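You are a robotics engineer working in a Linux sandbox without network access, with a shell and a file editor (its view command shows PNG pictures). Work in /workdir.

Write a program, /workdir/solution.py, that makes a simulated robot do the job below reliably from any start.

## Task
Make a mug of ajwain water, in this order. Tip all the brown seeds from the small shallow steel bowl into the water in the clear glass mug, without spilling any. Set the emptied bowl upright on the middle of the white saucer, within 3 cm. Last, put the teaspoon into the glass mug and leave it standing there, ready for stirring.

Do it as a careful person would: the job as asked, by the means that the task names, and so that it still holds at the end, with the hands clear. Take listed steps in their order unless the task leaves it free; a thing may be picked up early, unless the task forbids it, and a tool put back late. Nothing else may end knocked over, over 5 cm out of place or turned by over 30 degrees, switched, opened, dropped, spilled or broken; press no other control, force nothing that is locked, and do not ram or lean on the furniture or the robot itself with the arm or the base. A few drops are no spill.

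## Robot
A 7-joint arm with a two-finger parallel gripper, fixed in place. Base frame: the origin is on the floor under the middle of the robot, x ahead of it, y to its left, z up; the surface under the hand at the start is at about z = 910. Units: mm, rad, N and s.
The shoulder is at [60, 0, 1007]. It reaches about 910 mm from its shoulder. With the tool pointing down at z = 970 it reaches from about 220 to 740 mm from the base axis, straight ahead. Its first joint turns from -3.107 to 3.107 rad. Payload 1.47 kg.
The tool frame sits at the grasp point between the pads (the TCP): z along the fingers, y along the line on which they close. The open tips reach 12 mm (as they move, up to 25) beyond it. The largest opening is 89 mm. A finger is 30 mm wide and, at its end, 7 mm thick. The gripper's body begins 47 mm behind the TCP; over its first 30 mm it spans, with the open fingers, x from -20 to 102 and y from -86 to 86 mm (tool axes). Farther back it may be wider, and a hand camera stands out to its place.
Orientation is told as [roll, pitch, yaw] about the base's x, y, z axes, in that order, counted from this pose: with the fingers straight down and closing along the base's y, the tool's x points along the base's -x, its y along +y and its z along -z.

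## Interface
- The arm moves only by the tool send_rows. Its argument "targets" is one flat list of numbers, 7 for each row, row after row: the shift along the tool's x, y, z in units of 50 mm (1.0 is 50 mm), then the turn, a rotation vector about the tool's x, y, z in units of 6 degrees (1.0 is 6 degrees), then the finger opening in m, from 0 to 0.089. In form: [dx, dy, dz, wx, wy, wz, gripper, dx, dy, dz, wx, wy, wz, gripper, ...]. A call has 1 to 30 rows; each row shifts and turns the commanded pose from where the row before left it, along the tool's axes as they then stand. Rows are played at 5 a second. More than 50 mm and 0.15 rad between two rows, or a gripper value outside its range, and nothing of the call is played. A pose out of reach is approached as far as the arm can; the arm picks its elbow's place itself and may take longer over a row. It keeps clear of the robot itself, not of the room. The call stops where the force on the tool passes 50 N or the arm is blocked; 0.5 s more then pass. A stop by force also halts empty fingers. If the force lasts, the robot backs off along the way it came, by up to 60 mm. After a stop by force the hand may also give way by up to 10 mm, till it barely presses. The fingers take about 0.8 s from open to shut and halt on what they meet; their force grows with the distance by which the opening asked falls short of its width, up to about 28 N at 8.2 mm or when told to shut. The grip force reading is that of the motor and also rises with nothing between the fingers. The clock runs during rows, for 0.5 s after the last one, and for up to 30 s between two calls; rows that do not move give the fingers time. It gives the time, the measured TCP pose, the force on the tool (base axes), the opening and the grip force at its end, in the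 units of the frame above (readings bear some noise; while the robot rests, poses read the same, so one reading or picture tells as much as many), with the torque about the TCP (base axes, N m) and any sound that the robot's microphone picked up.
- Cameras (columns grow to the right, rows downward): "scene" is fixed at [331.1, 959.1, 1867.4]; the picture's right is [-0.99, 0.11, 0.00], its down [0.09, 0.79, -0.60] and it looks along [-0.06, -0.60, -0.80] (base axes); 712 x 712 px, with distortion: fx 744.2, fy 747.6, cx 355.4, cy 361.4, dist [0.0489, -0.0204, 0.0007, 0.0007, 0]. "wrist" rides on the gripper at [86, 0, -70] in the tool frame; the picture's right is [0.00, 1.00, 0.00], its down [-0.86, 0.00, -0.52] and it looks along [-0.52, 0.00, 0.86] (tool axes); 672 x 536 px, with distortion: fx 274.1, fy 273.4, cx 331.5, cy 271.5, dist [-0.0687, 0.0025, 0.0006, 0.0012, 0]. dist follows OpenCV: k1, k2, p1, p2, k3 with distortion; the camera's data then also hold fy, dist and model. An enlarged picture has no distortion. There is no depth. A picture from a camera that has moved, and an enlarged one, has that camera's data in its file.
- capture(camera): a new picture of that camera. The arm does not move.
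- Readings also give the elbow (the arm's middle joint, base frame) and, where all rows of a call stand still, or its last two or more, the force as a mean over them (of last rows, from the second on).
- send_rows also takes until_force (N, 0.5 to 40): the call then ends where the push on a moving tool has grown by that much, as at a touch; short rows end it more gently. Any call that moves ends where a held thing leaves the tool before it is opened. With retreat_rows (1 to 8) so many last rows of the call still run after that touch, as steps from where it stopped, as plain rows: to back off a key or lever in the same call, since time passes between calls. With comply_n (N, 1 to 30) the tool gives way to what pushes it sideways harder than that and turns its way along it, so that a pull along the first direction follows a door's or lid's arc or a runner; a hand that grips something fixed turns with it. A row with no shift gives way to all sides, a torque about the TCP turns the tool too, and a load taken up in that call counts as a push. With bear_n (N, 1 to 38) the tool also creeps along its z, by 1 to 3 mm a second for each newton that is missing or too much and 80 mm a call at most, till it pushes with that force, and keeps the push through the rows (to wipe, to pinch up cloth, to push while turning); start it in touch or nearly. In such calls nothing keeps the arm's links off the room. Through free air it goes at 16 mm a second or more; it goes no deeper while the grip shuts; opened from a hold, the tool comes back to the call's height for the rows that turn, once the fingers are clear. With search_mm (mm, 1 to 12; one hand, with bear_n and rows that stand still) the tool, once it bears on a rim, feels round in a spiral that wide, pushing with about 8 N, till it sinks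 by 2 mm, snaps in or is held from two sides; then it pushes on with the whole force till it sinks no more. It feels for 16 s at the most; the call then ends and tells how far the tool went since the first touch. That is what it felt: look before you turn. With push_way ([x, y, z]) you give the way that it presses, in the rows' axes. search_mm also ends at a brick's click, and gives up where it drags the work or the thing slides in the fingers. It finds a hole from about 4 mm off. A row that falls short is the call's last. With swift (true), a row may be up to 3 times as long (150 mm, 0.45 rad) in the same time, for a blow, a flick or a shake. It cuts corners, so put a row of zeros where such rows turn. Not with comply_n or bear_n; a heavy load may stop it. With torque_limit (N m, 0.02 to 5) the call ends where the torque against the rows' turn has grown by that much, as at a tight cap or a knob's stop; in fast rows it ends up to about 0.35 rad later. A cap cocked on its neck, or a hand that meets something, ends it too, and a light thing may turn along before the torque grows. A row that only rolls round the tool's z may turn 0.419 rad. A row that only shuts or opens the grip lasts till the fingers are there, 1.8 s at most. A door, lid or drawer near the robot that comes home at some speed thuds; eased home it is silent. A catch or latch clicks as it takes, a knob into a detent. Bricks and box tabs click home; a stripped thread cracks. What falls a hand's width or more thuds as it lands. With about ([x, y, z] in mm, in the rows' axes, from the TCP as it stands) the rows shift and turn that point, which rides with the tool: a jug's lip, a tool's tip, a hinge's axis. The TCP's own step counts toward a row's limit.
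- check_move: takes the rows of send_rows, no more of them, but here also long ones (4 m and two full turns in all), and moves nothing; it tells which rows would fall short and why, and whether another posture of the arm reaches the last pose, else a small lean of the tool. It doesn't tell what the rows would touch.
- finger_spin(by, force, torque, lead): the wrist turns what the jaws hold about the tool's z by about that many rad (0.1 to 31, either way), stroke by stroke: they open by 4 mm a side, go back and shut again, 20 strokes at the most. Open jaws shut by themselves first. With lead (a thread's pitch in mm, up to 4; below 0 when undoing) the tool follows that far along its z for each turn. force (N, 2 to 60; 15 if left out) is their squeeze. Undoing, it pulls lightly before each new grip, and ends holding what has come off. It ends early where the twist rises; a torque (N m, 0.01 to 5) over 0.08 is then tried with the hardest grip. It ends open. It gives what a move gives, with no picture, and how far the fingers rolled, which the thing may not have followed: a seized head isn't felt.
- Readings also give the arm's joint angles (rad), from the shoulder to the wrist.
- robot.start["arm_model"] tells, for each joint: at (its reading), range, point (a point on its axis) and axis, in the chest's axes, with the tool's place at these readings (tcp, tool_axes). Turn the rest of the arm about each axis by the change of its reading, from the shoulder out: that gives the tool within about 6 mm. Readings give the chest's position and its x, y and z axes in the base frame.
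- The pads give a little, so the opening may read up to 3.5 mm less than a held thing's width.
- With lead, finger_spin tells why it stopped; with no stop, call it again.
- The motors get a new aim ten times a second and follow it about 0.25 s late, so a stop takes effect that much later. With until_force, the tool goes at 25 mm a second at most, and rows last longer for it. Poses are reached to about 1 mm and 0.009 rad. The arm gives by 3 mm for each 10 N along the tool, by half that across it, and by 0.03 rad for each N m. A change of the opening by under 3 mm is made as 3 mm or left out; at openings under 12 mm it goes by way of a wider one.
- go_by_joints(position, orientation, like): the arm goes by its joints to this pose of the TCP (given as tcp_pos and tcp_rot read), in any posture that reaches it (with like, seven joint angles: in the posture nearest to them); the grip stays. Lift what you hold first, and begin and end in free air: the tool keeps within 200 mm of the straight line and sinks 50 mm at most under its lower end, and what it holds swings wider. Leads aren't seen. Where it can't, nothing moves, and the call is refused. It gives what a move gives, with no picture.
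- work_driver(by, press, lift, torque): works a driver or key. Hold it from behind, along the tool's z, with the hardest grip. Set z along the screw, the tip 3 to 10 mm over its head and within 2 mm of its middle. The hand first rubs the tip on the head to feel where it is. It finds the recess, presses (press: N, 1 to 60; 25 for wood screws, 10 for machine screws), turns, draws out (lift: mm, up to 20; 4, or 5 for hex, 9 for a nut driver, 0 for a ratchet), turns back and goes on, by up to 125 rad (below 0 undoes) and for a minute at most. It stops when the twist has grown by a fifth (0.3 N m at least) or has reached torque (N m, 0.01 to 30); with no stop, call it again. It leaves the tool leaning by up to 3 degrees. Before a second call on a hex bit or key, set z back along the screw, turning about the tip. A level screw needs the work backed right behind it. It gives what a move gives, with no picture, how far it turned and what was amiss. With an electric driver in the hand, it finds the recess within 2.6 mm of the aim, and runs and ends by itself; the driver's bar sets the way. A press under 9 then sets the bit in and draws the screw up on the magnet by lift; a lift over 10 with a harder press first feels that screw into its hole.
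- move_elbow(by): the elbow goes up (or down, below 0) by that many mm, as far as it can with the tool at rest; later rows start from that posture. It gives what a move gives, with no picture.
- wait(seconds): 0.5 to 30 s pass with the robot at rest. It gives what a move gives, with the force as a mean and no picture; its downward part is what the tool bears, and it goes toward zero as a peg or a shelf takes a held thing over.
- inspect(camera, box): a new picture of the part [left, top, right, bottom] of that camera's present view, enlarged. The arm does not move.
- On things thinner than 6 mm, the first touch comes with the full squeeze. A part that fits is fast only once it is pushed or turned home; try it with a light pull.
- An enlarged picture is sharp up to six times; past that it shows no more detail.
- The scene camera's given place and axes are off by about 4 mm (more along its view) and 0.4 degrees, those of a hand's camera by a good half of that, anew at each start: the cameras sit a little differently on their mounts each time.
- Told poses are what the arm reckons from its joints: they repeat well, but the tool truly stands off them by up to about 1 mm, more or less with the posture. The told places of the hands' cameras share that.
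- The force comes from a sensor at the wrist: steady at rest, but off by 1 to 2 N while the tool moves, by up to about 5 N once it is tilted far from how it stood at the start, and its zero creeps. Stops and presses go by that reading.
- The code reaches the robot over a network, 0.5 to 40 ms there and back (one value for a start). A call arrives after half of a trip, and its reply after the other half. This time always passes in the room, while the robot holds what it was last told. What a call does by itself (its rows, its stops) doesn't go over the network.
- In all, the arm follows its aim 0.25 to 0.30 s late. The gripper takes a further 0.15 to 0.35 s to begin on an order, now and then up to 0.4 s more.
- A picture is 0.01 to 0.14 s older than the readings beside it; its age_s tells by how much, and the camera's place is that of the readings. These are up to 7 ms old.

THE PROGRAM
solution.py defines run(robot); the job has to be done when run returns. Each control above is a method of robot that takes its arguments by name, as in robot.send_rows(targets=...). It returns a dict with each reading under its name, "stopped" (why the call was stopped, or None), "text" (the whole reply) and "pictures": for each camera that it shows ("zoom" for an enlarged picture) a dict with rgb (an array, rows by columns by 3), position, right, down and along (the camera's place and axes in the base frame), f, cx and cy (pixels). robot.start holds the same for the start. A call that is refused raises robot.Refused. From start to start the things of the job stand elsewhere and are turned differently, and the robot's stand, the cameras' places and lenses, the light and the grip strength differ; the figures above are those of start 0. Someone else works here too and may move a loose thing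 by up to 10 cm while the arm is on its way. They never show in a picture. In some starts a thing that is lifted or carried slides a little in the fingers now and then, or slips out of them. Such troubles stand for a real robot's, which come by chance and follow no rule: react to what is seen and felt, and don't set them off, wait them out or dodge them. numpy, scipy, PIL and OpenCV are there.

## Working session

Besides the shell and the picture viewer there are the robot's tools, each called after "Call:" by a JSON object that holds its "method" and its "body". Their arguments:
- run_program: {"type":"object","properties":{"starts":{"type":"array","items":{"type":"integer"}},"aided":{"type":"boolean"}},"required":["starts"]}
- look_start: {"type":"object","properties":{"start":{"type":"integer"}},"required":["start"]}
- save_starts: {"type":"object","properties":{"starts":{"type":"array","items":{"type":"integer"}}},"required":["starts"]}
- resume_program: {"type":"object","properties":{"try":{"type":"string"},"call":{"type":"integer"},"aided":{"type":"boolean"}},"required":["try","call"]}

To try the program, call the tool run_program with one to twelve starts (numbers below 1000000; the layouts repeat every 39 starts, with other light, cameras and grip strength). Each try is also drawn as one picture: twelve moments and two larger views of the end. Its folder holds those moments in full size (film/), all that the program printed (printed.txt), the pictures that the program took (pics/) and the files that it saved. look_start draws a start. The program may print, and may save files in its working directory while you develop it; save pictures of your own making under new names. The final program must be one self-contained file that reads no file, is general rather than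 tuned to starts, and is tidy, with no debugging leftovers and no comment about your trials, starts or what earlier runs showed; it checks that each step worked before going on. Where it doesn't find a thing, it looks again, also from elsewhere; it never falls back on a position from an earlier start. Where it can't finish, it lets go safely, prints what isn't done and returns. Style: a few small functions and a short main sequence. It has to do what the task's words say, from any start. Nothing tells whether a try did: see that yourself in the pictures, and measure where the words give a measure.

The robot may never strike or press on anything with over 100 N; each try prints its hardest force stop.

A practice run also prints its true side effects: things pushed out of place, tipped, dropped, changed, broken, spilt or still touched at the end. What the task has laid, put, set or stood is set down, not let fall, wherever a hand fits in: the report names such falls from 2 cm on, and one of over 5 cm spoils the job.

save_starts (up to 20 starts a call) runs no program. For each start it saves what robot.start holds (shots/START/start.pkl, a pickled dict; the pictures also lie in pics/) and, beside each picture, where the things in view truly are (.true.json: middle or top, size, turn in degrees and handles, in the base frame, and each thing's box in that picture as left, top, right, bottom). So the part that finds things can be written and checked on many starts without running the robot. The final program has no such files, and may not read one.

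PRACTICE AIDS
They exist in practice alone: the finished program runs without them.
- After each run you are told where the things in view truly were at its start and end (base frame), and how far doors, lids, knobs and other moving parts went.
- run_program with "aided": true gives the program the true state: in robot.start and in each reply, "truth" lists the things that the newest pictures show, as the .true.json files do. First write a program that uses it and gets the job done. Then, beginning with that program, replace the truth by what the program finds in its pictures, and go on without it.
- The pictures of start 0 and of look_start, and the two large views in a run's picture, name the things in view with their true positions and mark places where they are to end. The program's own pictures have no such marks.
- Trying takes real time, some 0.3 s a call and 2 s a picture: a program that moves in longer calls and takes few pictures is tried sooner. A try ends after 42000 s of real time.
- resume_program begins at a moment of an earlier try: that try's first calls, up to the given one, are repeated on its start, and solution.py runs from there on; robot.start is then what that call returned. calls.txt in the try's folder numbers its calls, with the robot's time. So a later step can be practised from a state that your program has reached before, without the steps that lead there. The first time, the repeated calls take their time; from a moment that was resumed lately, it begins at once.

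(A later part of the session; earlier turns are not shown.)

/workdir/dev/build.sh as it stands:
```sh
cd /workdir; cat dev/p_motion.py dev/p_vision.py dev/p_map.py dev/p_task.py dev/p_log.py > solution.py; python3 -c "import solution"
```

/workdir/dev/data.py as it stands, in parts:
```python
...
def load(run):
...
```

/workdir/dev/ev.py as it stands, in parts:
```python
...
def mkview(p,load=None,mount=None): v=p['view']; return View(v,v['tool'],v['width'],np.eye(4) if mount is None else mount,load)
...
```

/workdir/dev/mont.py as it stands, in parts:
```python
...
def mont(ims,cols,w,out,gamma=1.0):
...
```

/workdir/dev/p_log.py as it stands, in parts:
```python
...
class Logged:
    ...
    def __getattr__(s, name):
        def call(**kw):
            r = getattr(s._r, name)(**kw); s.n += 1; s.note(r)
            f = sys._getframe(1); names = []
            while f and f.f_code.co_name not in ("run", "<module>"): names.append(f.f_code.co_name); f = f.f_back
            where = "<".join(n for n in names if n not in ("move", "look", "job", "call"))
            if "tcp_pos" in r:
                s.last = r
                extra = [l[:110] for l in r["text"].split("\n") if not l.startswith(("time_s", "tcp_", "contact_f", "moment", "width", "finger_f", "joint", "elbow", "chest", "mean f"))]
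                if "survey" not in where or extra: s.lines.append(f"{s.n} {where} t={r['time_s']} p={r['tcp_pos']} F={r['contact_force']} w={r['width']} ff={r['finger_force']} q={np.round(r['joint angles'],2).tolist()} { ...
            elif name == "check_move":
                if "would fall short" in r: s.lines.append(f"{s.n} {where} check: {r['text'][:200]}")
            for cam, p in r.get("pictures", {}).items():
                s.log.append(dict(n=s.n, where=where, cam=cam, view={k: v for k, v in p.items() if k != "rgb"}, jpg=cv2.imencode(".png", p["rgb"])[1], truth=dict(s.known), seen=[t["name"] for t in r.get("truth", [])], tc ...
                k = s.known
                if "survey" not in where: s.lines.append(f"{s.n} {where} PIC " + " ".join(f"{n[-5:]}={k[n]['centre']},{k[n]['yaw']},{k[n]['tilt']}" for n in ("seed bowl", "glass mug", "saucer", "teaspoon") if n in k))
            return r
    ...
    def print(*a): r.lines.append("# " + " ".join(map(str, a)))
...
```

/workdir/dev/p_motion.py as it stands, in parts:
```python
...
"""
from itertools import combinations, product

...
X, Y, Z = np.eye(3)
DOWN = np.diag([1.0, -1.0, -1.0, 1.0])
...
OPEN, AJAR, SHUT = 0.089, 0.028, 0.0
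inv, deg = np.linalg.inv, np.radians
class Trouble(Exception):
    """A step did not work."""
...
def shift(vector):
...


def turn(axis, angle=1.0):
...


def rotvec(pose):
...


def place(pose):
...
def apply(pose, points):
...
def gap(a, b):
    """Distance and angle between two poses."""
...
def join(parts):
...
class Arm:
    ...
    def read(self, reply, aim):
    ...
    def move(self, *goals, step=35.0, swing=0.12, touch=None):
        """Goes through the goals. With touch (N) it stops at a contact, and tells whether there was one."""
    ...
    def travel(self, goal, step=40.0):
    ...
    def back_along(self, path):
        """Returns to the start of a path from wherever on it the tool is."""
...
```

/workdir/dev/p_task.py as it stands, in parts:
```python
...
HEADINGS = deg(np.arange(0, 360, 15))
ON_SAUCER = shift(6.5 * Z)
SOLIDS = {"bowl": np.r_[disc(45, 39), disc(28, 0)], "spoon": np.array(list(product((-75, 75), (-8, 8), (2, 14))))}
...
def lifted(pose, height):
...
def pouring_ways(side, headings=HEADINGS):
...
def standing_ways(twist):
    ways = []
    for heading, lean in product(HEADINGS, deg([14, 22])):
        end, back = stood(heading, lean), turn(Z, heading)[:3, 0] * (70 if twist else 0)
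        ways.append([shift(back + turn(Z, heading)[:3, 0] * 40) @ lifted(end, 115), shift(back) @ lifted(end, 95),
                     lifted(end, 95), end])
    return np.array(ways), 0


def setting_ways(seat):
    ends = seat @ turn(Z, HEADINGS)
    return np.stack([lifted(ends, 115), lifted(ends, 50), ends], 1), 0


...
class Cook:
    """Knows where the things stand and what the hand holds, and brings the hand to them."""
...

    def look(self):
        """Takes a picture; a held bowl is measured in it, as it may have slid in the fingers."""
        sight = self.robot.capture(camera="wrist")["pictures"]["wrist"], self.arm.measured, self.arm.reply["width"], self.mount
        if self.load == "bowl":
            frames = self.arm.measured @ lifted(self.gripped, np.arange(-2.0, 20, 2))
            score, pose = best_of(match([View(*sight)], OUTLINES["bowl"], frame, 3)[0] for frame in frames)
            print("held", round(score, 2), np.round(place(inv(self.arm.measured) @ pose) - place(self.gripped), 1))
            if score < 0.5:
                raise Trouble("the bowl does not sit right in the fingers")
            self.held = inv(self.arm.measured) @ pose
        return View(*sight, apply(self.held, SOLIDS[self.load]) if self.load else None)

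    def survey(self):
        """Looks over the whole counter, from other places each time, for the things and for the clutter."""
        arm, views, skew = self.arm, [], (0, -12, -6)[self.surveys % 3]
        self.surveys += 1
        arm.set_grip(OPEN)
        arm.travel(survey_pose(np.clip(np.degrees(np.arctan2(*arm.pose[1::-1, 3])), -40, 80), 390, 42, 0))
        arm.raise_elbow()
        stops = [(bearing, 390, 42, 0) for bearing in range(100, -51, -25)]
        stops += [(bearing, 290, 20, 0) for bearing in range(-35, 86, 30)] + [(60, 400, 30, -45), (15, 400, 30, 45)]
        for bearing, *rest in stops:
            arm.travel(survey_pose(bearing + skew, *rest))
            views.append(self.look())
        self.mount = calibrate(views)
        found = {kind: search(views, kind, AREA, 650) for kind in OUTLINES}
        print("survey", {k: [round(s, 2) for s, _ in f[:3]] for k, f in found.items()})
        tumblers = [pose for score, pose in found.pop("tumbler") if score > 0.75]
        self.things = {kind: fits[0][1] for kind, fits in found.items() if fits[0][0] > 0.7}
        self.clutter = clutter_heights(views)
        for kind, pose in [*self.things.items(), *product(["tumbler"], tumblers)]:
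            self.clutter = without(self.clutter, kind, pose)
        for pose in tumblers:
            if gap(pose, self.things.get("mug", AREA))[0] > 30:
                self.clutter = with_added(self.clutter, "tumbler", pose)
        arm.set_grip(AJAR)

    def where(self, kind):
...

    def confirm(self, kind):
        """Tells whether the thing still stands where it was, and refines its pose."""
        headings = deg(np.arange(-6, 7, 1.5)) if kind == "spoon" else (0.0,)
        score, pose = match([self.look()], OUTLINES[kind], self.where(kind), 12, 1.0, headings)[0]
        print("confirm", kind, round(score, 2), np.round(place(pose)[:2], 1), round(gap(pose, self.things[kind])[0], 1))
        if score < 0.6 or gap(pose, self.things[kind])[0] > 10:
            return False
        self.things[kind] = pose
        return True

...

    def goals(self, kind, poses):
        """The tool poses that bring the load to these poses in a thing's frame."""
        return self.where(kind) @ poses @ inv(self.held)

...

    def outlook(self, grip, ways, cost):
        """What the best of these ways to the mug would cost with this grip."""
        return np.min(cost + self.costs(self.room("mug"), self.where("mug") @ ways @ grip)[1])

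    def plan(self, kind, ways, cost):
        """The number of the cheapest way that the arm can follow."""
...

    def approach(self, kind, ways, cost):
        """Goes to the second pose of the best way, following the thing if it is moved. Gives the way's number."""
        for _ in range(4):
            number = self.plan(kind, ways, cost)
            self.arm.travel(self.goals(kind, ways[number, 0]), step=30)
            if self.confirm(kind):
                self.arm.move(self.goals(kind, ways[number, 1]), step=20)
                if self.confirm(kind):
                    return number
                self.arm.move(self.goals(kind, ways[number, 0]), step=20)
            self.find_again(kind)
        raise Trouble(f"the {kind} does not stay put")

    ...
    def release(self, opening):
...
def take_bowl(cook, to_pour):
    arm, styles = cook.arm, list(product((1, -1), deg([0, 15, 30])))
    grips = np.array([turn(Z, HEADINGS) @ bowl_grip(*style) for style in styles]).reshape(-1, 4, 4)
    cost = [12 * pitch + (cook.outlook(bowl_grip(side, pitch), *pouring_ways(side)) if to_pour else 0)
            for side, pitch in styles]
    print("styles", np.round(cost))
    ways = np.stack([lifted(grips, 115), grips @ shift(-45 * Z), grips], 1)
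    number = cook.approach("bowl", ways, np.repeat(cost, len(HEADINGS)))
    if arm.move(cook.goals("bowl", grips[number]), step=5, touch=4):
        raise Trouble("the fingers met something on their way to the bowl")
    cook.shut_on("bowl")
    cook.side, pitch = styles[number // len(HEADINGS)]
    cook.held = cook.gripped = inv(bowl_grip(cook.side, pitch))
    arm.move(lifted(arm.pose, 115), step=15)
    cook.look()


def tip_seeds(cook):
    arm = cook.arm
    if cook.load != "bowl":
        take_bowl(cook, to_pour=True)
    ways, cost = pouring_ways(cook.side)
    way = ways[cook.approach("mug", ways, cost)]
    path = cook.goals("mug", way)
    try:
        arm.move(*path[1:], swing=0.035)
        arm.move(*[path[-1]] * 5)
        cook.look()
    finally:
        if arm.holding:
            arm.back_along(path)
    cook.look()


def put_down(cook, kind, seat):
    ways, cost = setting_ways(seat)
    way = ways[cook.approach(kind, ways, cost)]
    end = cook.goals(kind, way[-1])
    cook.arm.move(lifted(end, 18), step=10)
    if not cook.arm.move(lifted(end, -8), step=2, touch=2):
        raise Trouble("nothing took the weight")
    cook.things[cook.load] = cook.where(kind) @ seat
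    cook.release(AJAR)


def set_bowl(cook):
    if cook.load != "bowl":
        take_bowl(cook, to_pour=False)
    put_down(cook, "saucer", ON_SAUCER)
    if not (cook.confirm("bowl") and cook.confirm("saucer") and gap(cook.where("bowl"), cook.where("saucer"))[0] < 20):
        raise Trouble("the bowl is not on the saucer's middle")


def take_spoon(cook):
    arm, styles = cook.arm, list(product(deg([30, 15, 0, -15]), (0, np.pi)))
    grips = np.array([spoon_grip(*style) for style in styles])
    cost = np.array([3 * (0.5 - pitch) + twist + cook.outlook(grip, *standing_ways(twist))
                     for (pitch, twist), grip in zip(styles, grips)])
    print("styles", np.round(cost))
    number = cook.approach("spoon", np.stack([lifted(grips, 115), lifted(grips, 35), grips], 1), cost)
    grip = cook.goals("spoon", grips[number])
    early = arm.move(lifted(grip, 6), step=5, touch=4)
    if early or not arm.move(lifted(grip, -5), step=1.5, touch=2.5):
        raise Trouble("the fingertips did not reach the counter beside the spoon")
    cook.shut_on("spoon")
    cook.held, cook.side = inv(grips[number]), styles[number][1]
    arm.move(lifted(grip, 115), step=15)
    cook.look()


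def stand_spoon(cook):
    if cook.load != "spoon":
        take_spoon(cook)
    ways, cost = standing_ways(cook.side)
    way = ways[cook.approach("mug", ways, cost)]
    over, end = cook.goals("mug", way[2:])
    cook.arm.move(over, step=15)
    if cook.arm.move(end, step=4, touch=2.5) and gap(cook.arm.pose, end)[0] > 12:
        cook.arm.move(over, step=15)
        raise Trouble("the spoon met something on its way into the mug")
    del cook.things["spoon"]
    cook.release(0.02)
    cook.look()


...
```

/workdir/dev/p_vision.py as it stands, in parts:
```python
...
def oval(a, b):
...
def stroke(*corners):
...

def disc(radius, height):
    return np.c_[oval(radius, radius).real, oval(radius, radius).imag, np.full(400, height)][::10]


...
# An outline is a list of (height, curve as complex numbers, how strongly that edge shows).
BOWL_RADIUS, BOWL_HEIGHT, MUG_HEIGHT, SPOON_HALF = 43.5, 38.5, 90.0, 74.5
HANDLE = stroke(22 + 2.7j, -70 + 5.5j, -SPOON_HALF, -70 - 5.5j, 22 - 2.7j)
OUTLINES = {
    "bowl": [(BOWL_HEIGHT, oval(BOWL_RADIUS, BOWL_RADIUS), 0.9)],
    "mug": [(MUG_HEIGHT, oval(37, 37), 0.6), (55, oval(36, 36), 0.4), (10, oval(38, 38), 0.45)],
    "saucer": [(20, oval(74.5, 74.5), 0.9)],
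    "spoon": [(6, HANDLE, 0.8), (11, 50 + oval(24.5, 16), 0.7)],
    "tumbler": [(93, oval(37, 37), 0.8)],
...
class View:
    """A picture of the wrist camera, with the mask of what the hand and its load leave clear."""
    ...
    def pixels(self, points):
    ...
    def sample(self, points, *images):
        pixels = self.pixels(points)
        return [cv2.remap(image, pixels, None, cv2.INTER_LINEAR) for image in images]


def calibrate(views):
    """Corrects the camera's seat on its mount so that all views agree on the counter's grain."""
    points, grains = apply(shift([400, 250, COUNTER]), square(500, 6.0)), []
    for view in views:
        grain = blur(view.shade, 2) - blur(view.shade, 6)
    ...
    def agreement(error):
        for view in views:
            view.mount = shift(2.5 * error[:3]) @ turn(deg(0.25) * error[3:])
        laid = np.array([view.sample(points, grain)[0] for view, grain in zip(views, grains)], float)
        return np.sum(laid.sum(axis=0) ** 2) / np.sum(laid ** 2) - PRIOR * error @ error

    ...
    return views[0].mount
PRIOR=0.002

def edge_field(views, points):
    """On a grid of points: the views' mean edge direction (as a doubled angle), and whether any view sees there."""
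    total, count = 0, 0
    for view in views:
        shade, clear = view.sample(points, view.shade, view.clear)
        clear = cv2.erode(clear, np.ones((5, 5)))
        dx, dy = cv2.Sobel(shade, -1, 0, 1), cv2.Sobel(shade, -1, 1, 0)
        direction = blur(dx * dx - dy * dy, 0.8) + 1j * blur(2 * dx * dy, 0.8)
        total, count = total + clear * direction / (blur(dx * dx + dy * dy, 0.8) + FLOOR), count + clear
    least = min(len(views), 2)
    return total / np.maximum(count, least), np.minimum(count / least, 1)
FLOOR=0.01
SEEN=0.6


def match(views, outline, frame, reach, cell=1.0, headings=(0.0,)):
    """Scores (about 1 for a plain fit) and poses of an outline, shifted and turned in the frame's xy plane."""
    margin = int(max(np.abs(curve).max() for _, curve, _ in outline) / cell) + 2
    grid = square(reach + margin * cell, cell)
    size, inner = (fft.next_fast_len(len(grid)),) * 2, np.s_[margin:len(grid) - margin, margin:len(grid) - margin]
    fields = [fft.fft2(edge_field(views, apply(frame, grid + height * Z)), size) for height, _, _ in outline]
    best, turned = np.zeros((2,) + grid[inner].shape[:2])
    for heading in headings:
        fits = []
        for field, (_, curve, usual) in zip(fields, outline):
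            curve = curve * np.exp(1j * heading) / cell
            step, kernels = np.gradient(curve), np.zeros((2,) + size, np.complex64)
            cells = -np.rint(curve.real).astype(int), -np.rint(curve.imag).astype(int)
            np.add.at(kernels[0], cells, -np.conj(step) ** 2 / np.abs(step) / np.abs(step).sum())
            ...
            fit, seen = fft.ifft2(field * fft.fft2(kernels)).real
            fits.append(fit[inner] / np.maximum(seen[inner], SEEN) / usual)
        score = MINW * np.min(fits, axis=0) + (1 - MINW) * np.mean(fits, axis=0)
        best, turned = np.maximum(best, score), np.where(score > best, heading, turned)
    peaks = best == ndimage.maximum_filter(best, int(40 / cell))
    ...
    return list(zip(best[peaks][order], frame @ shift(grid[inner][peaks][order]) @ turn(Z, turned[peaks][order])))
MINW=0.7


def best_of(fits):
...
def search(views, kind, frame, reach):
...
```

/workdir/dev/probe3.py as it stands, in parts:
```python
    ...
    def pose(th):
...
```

View /tmp/m.png

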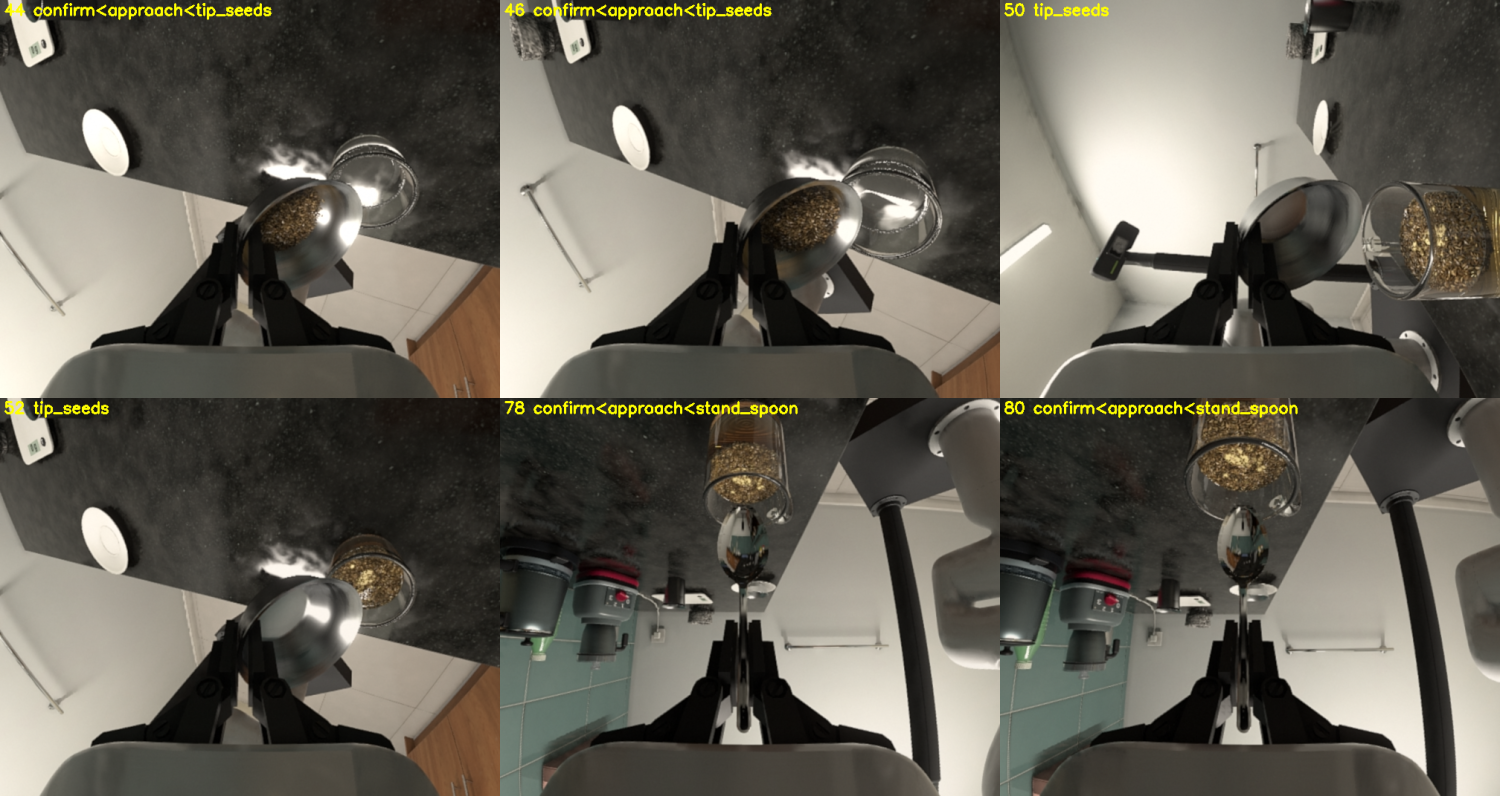

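```bash
cd /workdir; cat > /tmp/h.py <<'E'
PARTS=('p_motion.py','p_vision.py','p_map.py','p_task.py')
import sys; sys.path.insert(0,'/workdir/dev')
from ev import *
ims=[]
for run in ('013_start47','013_start55'):
    d=load(run); g=None
    for p in d['pics']:
        if p['load']!='bowl': g=None; continue
        if g is None: g=p['held']
        v=mkview(p,mount=p['mount']); T=v.tool
        c=np.array(p['truth']['seed bowl']['centre'])
        nom=(T@g@np.r_[0,0,19,1])[:3]
        off=T[:3,:3].T@(c-nom)
        print(run,p['n'],off,p['truth']['seed bowl']['tilt'],np.degrees(np.arccos((T@g)[2,2])).round(1))
        im=p['view']['rgb'][...,::-1].copy()
        im=cv2.resize(im,None,fx=2,fy=2,interpolation=cv2.INTER_CUBIC)
        for q in v.pixels(apply(shift(c-nom)@T@g,disc(43.5,38.5))): cv2.circle(im,tuple((2*q+0.5).astype(int).tolist()),2,(0,0,255),-1)
        ims.append(im[330:830,540:1040])
mont([ims[i] for i in (0,1,3,5,7,8,10,12)],4,400,'/tmp/m.png',0.7)
E
python3 /tmp/h.py
```

```text
013_start47 41 [-0.29  0.17  0.4 ] 0 0.2
013_start47 44 [-0.18 -0.13  0.02] 45 44.8
013_start47 46 [0.21 0.26 0.32] 55 54.7
013_start47 50 [0.03 0.18 0.65] 115 114.7
013_start47 52 [0.19 0.08 0.42] 44 44.6
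013_start47 55 [ 0.69 -0.08 -0.34] 0 0.1
013_start47 57 [-0.01 -0.22  0.56] 0 0.1
013_start55 42 [-0.44  1.53 -0.74] 10 0.3
013_start55 45 [ 0.32  1.18 -0.32] 51 45.2
013_start55 47 [ 0.05  0.72 -0.21] 60 54.9
013_start55 51 [0.64 0.97 0.62] 119 114.7
013_start55 53 [0.41 0.88 0.32] 50 45.2
013_start55 56 [-0.09  0.89 -0.09] 12 0.1
013_start55 58 [ 0.67  1.66 -0.16] 12 0.2
013_start55 108 [ 0.17  0.49 -7.31] 3 0.4
013_start55 111 [ 1.13  0.06 -6.93] 3 0.4
013_start55 113 [ 0.81  0.01 -7.27] 3 0.4
```

View /tmp/m.png

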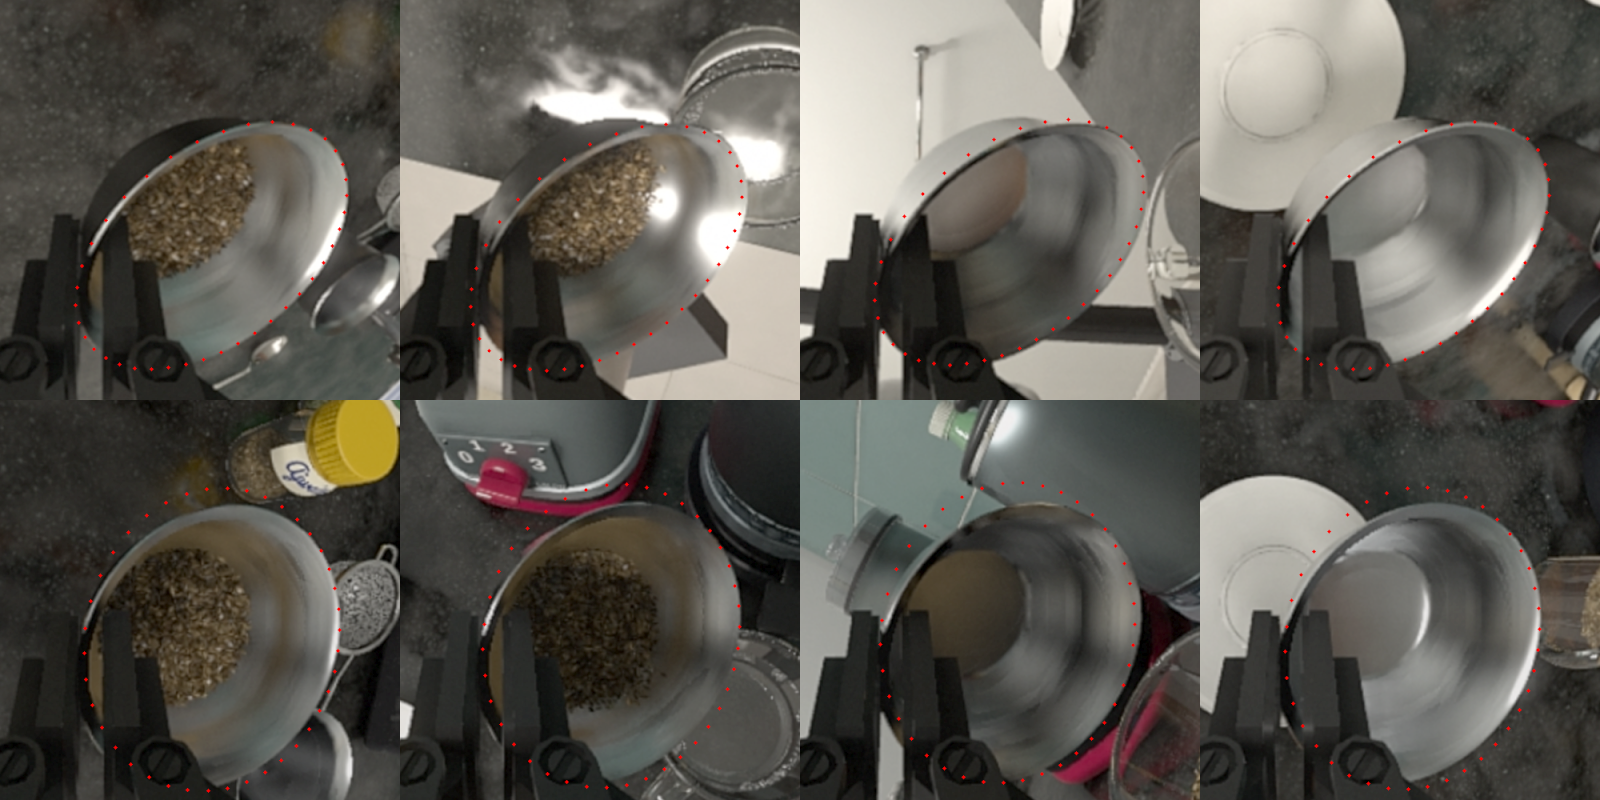

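```bash
cd /workdir; cat > /tmp/h2.py <<'E'
PARTS=('p_motion.py','p_vision.py','p_map.py','p_task.py')
import sys; sys.path.insert(0,'/workdir/dev')
from ev import *
for run in ('013_start47','013_start55'):
    d=load(run); g=None
    for p in d['pics']:
        if p['load']!='bowl': g=None; continue
        if g is None: g=p['held']
        v=mkview(p,mount=p['mount']); T=v.tool
        c=np.array(p['truth']['seed bowl']['centre'])
        out=[]
        t0=time.time()
        for R in (42,42.5,43,43.5):
            ol=[(38.5,oval(R,R),0.9)]
            cand=[(s,r) for s in np.arange(-8.,20,2) for r in np.arange(-15,16,3)]
            res=[match([v],ol,T@shift((s+12)*Z)@turn(Y,deg(r))@shift(-12*Z)@g,1)[0] for s,r in cand]
            i=np.argmax([r[0] for r in res]); pose=res[i][1]
            err=T[:3,:3].T@((pose@np.r_[0,0,19,1])[:3]-c)
            out.append(f"{res[i][0]:.2f} s{cand[i][0]:.0f} r{cand[i][1]} {np.round(err).astype(int)}")
        print(p['n'],' | '.join(out),round((time.time()-t0)/4,2))
E
python3 /tmp/h2.py
```

```text
41 0.99 s0 r0 [1 1 0] | 1.00 s0 r0 [1 1 0] | 1.00 s0 r0 [1 1 0] | 1.00 s0 r0 [1 1 0] 0.17
44 0.69 s-2 r0 [ 1  1 -2] | 0.69 s-2 r0 [ 1  0 -2] | 0.69 s-2 r3 [ 2  1 -2] | 0.69 s-2 r3 [ 2  0 -2] 0.16
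46 0.78 s-4 r3 [ 2 -1 -5] | 0.82 s-2 r3 [ 1  1 -2] | 0.80 s-2 r3 [ 1  1 -2] | 0.80 s-2 r3 [ 1  0 -2] 0.16
50 0.86 s-2 r0 [ 1  1 -2] | 0.86 s-2 r0 [ 1  1 -2] | 0.87 s0 r0 [0 1 0] | 0.88 s0 r0 [0 1 0] 0.17
52 0.64 s-2 r0 [ 1  1 -2] | 0.64 s-2 r0 [ 1  0 -2] | 0.65 s0 r0 [-1  1  0] | 0.63 s0 r0 [-1  1  0] 0.16
55 0.99 s0 r0 [0 1 1] | 0.99 s0 r0 [0 1 1] | 0.98 s0 r0 [-1  1  1] | 0.99 s2 r0 [-2  1  3] 0.16
57 0.97 s0 r0 [1 1 0] | 0.97 s2 r0 [-1  1  2] | 0.98 s2 r0 [-1  1  2] | 0.98 s2 r0 [-1  1  2] 0.16
42 0.75 s-2 r3 [ 1 -1 -1] | 0.67 s-2 r3 [ 1 -1 -1] | 0.63 s2 r0 [-1 -1  3] | 0.60 s2 r0 [-1 -1  3] 0.16
45 0.66 s-4 r6 [ 2 -2 -4] | 0.62 s-2 r6 [ 2 -1 -1] | 0.57 s0 r6 [2 0 1] | 0.52 s0 r3 [ 0 -1  0] 0.16
47 0.64 s-2 r3 [ 1 -1 -2] | 0.59 s-4 r9 [ 4 -2 -4] | 0.58 s0 r6 [2 0 1] | 0.54 s0 r6 [2 0 1] 0.16
51 0.92 s-6 r9 [ 3 -1 -6] | 0.88 s-6 r3 [ 0  0 -6] | 0.84 s-6 r3 [ 0  0 -6] | 0.79 s-6 r3 [ 0  0 -6] 0.16
53 0.61 s-2 r9 [ 3 -1 -2] | 0.59 s-8 r0 [-1  0 -9] | 0.57 s-8 r0 [-1 -1 -9] | 0.55 s-6 r-3 [-2  0 -6] 0.16
56 0.88 s-4 r9 [ 4 -2 -4] | 0.80 s-6 r6 [ 2 -2 -6] | 0.75 s-6 r3 [ 1 -2 -6] | 0.71 s-6 r0 [-1 -2 -7] 0.16
58 0.83 s-4 r9 [ 3 -3 -4] | 0.77 s-2 r6 [ 2 -2 -2] | 0.73 s-8 r3 [ 0 -3 -8] | 0.73 s-8 r-3 [-2 -1 -8] 0.16
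108 0.91 s-4 r0 [-1  0  4] | 0.90 s-4 r0 [-1  0  4] | 0.87 s-4 r0 [-1  0  3] | 0.85 s-4 r0 [-1  0  3] 0.16
111 0.91 s-4 r0 [-2  1  3] | 0.90 s-4 r0 [-2  1  3] | 0.88 s-6 r3 [ 0 -1  1] | 0.86 s-4 r3 [-1  0  3] 0.16
113 0.89 s-4 r0 [-2  1  4] | 0.88 s-4 r0 [-2  1  4] | 0.87 s-4 r3 [0 0 3] | 0.87 s-4 r3 [0 0 3] 0.16
```

```bash
cd /workdir; cat > /tmp/h3.py <<'E'
PARTS=('p_motion.py','p_vision.py','p_map.py','p_task.py')
import sys; sys.path.insert(0,'/workdir/dev')
from ev import *
for run in ('013_start55',):
    d=load(run); g=None
    for p in d['pics']:
        if p['load']!='bowl': g=None; continue
        if g is None: g=p['held']
        v=mkview(p,mount=p['mount']); T=v.tool
        c=np.array(p['truth']['seed bowl']['centre'])
        nom=(T@g@np.r_[0,0,19,1])[:3]
        ol=[(38.5,oval(43,43),0.9)]
        cand=[(a,b) for a in np.arange(-16,17,2) for b in np.arange(-16,17,2)]
        res=[match([v],ol,shift(c-nom)@T@g@shift(19*Z)@turn(deg([a,b,0]))@shift(-19*Z),1)[0] for a,b in cand]
        i=np.argmax([r[0] for r in res]); pose=res[i][1]
        print(p['n'],round(res[i][0],2),cand[i],np.degrees(rotvec(inv(T)@pose@inv(g))),np.degrees(np.arccos(pose[2,2])).round(),p['truth']['seed bowl']['tilt'])
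E
python3 /tmp/h3.py; grep -n "^3[5-9] \|^4[0-3] " runs/013_start55/log.txt | cut -c1-200
```

```text
42 0.97 (np.int64(-10), np.int64(0)) [-1.71  9.4   2.96] 10.0 10
45 0.79 (np.int64(-14), np.int64(2)) [-4.13 13.16  3.15] 52.0 51
47 0.8 (np.int64(-14), np.int64(2)) [-4.13 13.16  3.15] 61.0 60
51 0.98 (np.int64(-10), np.int64(2)) [-3.44  9.4   1.96] 118.0 119
53 0.8 (np.int64(-14), np.int64(2)) [-4.13 13.16  3.15] 52.0 50
56 1.0 (np.int64(-12), np.int64(0)) [-2.05 11.28  3.55] 12.0 12
58 0.99 (np.int64(-12), np.int64(2)) [-3.78 11.28  2.55] 12.0 12
108 0.83 (np.int64(0), np.int64(-4)) [4. 0. 0.] 4.0 3
111 0.87 (np.int64(-2), np.int64(-2)) [2.   1.88 0.68] 3.0 3
113 0.83 (np.int64(-2), np.int64(-2)) [2.   1.88 0.68] 3.0 3
5:35 travel<approach<take_bowl<tip_seeds t=71.8 p=[666.3, 409.8, 1070.2] F=[0.0, 0.2, -0.5] w=28.1 ff=0.0 q=[0.66, 0.46, -0.08, 1.39, -0.03, 0.68, -0.52] 
6:36 confirm<approach<take_bowl<tip_seeds PIC  bowl=[711.0, 403.0, 929.0],-151.0,0 s mug=[507.0, 637.0, 955.0],-136.0,0 aucer=[280.0, 595.0, 920.0],-134.0,0 spoon=[557.0, 317.0, 918.0],163.0,0
8:37 approach<take_bowl<tip_seeds t=73.4 p=[644.5, 398.9, 992.3] F=[0.1, 0.4, -0.6] w=28.1 ff=0.1 q=[0.68, 0.42, -0.08, 1.67, -0.06, 0.43, -0.48] 
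9:38 confirm<approach<take_bowl<tip_seeds PIC  bowl=[711.0, 403.0, 929.0],-151.0,0 s mug=[507.0, 637.0, 955.0],-136.0,0 aucer=[280.0, 595.0, 920.0],-134.0,0 spoon=[557.0, 317.0, 918.0],163.0,0
11:39 take_bowl<tip_seeds t=75.8 p=[666.4, 410.4, 956.3] F=[0.3, -0.1, -0.6] w=28.1 ff=0.1 q=[0.66, 0.55, -0.07, 1.59, -0.05, 0.39, -0.49] 
12:40 set_grip<shut_on<take_bowl<tip_seeds t=77.7 p=[666.3, 410.4, 956.3] F=[-0.3, 0.1, -0.4] w=7.3 ff=22.9 q=[0.66, 0.55, -0.07, 1.59, -0.05, 0.39, -0.49] 
13:41 take_bowl<tip_seeds t=79.8 p=[666.1, 411.0, 1070.6] F=[0.1, 0.4, -1.7] w=6.9 ff=22.8 q=[0.65, 0.46, -0.05, 1.38, -0.05, 0.68, -0.51] 
14:42 take_bowl<tip_seeds PIC  bowl=[711.0, 401.0, 1045.0],-160.0,10 s mug=[507.0, 637.0, 955.0],-136.0,0 aucer=[280.0, 595.0, 920.0],-134.0,0 spoon=[557.0, 317.0, 918.0],163.0,0
```

```bash
cd /workdir; python3 - <<'E'
import re
v=open('dev/p_vision.py').read()
v=v.replace("- PRIOR * error @ error","- 0.002 * error @ error").replace("PRIOR=0.002\n","\n")
v=v.replace("+ FLOOR), count","+ 0.01), count").replace("FLOOR=0.01\nSEEN=0.6\n","")
v=v.replace("np.maximum(seen[inner], SEEN)","np.maximum(seen[inner], 0.6)")
v=v.replace("MINW * np.min(fits, axis=0) + (1 - MINW) * np.mean(fits, axis=0)","0.7 * np.min(fits, axis=0) + 0.3 * np.mean(fits, axis=0)").replace("MINW=0.7\n","")
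v=v.replace("BOWL_RADIUS, BOWL_HEIGHT, MUG_HEIGHT, SPOON_HALF = 43.5,","BOWL_RADIUS, BOWL_HEIGHT, MUG_HEIGHT, SPOON_HALF = 43.0,")
v=v.replace('''def disc(radius, height):
    return np.c_[oval(radius, radius).real, oval(radius, radius).imag, np.full(400, height)][::10]
''','''def raised(curve, height):
    return np.c_[curve.real, curve.imag, np.full(len(curve), height)]


def disc(radius, height):
    return raised(oval(radius, radius)[::10], height)
''')
v=v.replace('''        return [cv2.remap(image, pixels, None, cv2.INTER_LINEAR) for image in images]
''','''        return [cv2.remap(image, pixels, None, cv2.INTER_LINEAR) for image in images]

    def shown(self, outline, pose):
        """The first part of an outline, and those of its other parts that are mostly in sight."""
        return outline[:1] + [(height, curve, usual) for height, curve, usual in outline[1:]
                              if self.sample(apply(pose, raised(curve, height))[None], self.clear)[0].mean() > 0.7]
''')
v+='''

def graininess(view, bowl):
    """The share of the bowl's inside that is speckled like seeds rather than smooth like steel."""
    inside = np.stack([disc(radius, np.interp(radius, [25, 40], [4, 32])) for radius in range(4, 34, 2)])
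    speckle = cv2.medianBlur(np.abs(view.shade - cv2.medianBlur(view.shade, 5)), 5)
    speckle, clear = view.sample(apply(bowl, inside), speckle, view.clear)
    return np.mean(clear * speckle > 0.04)


def handle_in(views, mug):
    """How well the views show a spoon's handle leaning out over the mug's rim."""
    grip = [(0, stroke(-10 + 4.2j, -42 + 5.5j, -46, -42 - 5.5j, -10 - 4.2j), 0.8)]
    frames = [mug @ turn(Z, heading) @ shift([-33, 0, MUG_HEIGHT]) @ turn(Y, slope)
              for heading, slope in product(deg(np.arange(0, 360, 10)), deg([48, 56, 64]))]
    return best_of(match(views, grip, frame, 8)[0] for frame in frames)[0]
'''
open('dev/p_vision.py','w').write(v)

t=open('dev/p_task.py').read()
a=t.index("    def look(self):"); b=t.index("    def survey(self):")
t=t[:a]+'''    def look(self):
        """Takes a picture; a held bowl is measured in it, as it may have slid or turned in the fingers."""
        picture, tool = self.robot.capture(camera="wrist")["pictures"]["wrist"], self.arm.measured
        sight = picture, tool, self.arm.reply["width"], self.mount
        if self.load == "bowl":
            view, turns = View(*sight), shift(19 * Z) @ turn(self.gripped[1, :3], deg([0, 4, 8, 12])) @ shift(-19 * Z)
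            frames = tool @ lifted(self.gripped, np.arange(-4.0, 22, 2))[:, None] @ turns
            score, pose = best_of(match([view], OUTLINES["bowl"], frame, 1)[0] for frame in frames.reshape(-1, 4, 4))
            print("held", round(score, 2), np.round(apply(inv(tool) @ pose, 19 * Z[None])[0] - apply(self.gripped, 19 * Z[None])[0], 1), np.degrees(gap(inv(tool) @ pose, self.gripped)[1]).round())
            if score < 0.5:
                raise Trouble("the bowl does not sit right in the fingers")
            self.held = inv(tool) @ pose
        return View(*sight, apply(self.held, SOLIDS[self.load]) if self.load else None)

'''+t[b:]
t=t.replace('''        self.things = {kind: fits[0][1] for kind, fits in found.items() if fits[0][0] > 0.7}
''','''        self.things.update({kind: fits[0][1] for kind, fits in found.items() if fits[0][0] > 0.7})
''')
t=t.replace("[round(s, 2) for s, _ in f[:3]]","[round(float(s), 2) for s, _ in f[:3]]")
a=t.index("    def confirm(self, kind):"); b=t.index("    def goals(self")
t=t[:a]+'''    def confirm(self, kind, within=10):
        """Tells whether the thing still stands where it was, and refines its pose."""
        view, last = self.look(), self.where(kind)
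        headings = deg(np.arange(-6, 7, 1.5)) if kind == "spoon" else (0.0,)
        score, pose = match([view], view.shown(OUTLINES[kind], last), last, within + 2, 1.0, headings)[0]
        print("confirm", kind, round(score, 2), np.round(place(pose)[:2], 1), round(gap(pose, self.things[kind])[0], 1))
        if score < 0.6 or gap(pose, last)[0] > within:
            return False
        self.things[kind] = pose
        return True

    def go(self, kind, ways, cost=0):
        """Goes to the first pose of the best way, and gives that way's number."""
        number = self.plan(kind, ways, cost)
        self.arm.travel(self.goals(kind, ways[number, 0]), step=30)
        return number

    def look_round(self, kind):
        """Views from here and from either side."""
        here, views = self.arm.pose @ self.held, [self.look()]
        inward = np.arctan2(-here[1, 3], -here[0, 3])
        for side in (1, -1):
            steps = shift(turn(Z, inward + side * deg([40, 70, 100, 130]))[:, :3, 0] * 90 + 40 * Z)
            self.go(kind, (inv(self.where(kind)) @ steps @ here)[:, None])
            views.append(self.look())
        return views

    def find_again(self, kind):
        score, pose = search(self.look_round(kind), kind, self.where(kind), 150)[0]
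        print("again", kind, round(score, 2), np.round(place(pose)[:2], 1))
        if score < 0.65:
            raise Trouble(f"the {kind} is gone")
        self.things[kind] = pose

'''+t[b:]
t=t.replace('''            number = self.plan(kind, ways, cost)
            self.arm.travel(self.goals(kind, ways[number, 0]), step=30)
            if self.confirm(kind):''','''            number = self.go(kind, ways, cost)
            if self.confirm(kind):''')
t=t.replace('''def setting_ways(seat):
    ends = seat @ turn(Z, HEADINGS)
    return np.stack([lifted(ends, 115), lifted(ends, 50), ends], 1), 0
''','''def setting_ways(ends):
    return np.stack([lifted(ends, 115), lifted(ends, 50), ends], 1)


def viewing_ways():
    """The empty tool with its camera on the mug's rim."""
    return np.array([[turn(Z, heading) @ shift([0, 0, MUG_HEIGHT]) @ turn(Y, -tilt) @ DOWN @ shift([45, 0, -150])]
                     for heading, tilt in product(HEADINGS, deg([0, 20, 40]))])
''')
t=t.replace("return np.array(ways), 0\n","return np.array(ways)\n")
t=t.replace("def outlook(self, grip, ways, cost):","def outlook(self, grip, ways, cost=0):").replace("def approach(self, kind, ways, cost):","def approach(self, kind, ways, cost=0):")
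t=t.replace("cook.outlook(grip, *standing_ways(twist))","cook.outlook(grip, standing_ways(twist))")
t=t.replace("12 * pitch + (cook","60 * pitch ** 2 + (cook")
a=t.index("def tip_seeds(cook):"); b=t.index("def take_spoon(cook):")
t=t[:a]+'''def tip_seeds(cook):
    arm = cook.arm
    take_bowl(cook, to_pour=True)
    print("grain", graininess(cook.look(), arm.measured @ cook.held))
    ways, cost = pouring_ways(cook.side)
    path = cook.goals("mug", ways[cook.approach("mug", ways, cost)])
    try:
        arm.move(*path[1:], swing=0.035)
        arm.move(*[path[-1]] * 5)
        print("grain", graininess(cook.look(), arm.measured @ cook.held))
    finally:
        if arm.holding:
            arm.back_along(path)
    grain = graininess(cook.look(), arm.measured @ cook.held)
    print("grain", grain)
    if grain > 0.5:
        raise Trouble("seeds are left in the bowl")


def put_down(cook, seat):
    """Lowers the load from above a seat till that takes its weight, and lets go."""
    end = seat @ inv(cook.held)
    cook.arm.move(lifted(end, 18), step=10)
    if not cook.arm.move(lifted(end, -12), step=2, touch=2):
        raise Trouble("nothing took the weight")
    cook.things[cook.load] = seat
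    cook.release(AJAR)


def set_bowl(cook):
    if cook.load != "bowl":
        take_bowl(cook, to_pour=False)
    ways = setting_ways(ON_SAUCER @ turn(Z, HEADINGS))
    number = cook.approach("saucer", ways)
    put_down(cook, cook.where("saucer") @ ways[number, -1])
    if not (cook.confirm("bowl", 25) and cook.confirm("saucer", 25)):
        raise Trouble("the bowl is not to be seen on the saucer")
    if gap(cook.where("bowl"), cook.where("saucer") @ ON_SAUCER)[0] > 20:
        raise Trouble("the bowl is off the saucer's middle")


'''+t[b:]
a=t.index("def stand_spoon(cook):")
t=t[:a]+'''def lower_spoon(cook):
    ways = standing_ways(cook.side)
    number = cook.approach("mug", ways)
    over, end = cook.goals("mug", ways[number, 2:])
    cook.arm.move(over, step=15)
    if cook.arm.move(end, step=4, touch=2.5) and gap(cook.arm.pose, end)[0] > 12:
        cook.arm.move(over, step=15)
        raise Trouble("the spoon met something on its way into the mug")
    del cook.things["spoon"]
    cook.release(0.02)


def stand_spoon(cook):
    if "spoon" in cook.things:
        take_spoon(cook)
        lower_spoon(cook)
    cook.go("mug", viewing_ways())
    score = handle_in(cook.look_round("mug"), cook.where("mug"))
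    print("SL handle", round(score, 2))
    if score < 0.0:
        raise Trouble("no spoon is to be seen in the mug")


def free_hand(cook):
    """Puts whatever is held back where it stood, and takes the hand up."""
    arm = cook.arm
    if arm.holding:
        with suppress(Trouble):
            arm.move(lifted(arm.pose, 30), step=15)
        with suppress(Trouble):
            cook.go(cook.load, setting_ways(np.eye(4)[None]))
            put_down(cook, cook.where(cook.load))
    if not arm.holding:
        with suppress(Trouble):
            cook.release(AJAR)


def job(robot):
    cook = Cook(robot)
    robot.cook = cook
    for step in (tip_seeds, set_bowl, stand_spoon):
        for attempt in range(5):
            try:
                if attempt or not cook.things:
                    cook.survey()
                step(cook)
                break
            except Trouble as trouble:
                print("SL Trouble:", step.__name__, trouble)
                free_hand(cook)
        else:
            print("Not done", step.__name__)
            return
'''
t=t.replace('''    path = cook.goals("mug", ways[cook.approach("mug", ways, cost)])
''','''    number = cook.approach("mug", ways, cost)
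    path = cook.goals("mug", ways[number])
''')
open('dev/p_task.py','w').write(t)
m=open('dev/p_motion.py').read()
m=m.replace("from itertools import combinations, product","from contextlib import suppress\nfrom itertools import product")
open('dev/p_motion.py','w').write(m)
l=open('dev/p_log.py').read()
l=l.replace('''for n in ("seed bowl", "glass mug", "saucer", "teaspoon") if n in k))''','''for n in ("seed bowl", "glass mug", "saucer", "teaspoon") if n in k))''')
open('dev/p_log.py','w').write(l)
E
sh dev/build.sh; python3 -c "import ast;ast.parse(open('solution.py').read())"
cat > /tmp/g.py <<'E'
PARTS=('p_motion.py','p_vision.py','p_map.py','p_task.py')
import sys; sys.path.insert(0,'/workdir/dev')
from ev import *
for run in sys.argv[1:]:
    d=load(run)
    for p in d['pics']:
        if p['load']!='bowl': continue
        v=mkview(p,mount=p['mount'])
        print(p['n'],p['where'][:30],round(graininess(v,v.tool@p['held']),3))
E
python3 /tmp/g.py 013_start47 013_start55
```

```text
41 take_bowl<tip_seeds 0.523
44 confirm<approach<tip_seeds 0.55
46 confirm<approach<tip_seeds 0.62
50 tip_seeds 0.023
52 tip_seeds 0.017
55 confirm<approach<put_down<set_ 0.035
57 confirm<approach<put_down<set_ 0.032
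42 take_bowl<tip_seeds 0.48
45 confirm<approach<tip_seeds 0.538
47 confirm<approach<tip_seeds 0.507
51 tip_seeds 0.008
53 tip_seeds 0.0
56 confirm<approach<put_down<set_ 0.007
58 confirm<approach<put_down<set_ 0.008
108 take_bowl<set_bowl 0.098
111 confirm<approach<put_down<set_ 0.057
113 confirm<approach<put_down<set_ 0.042
```

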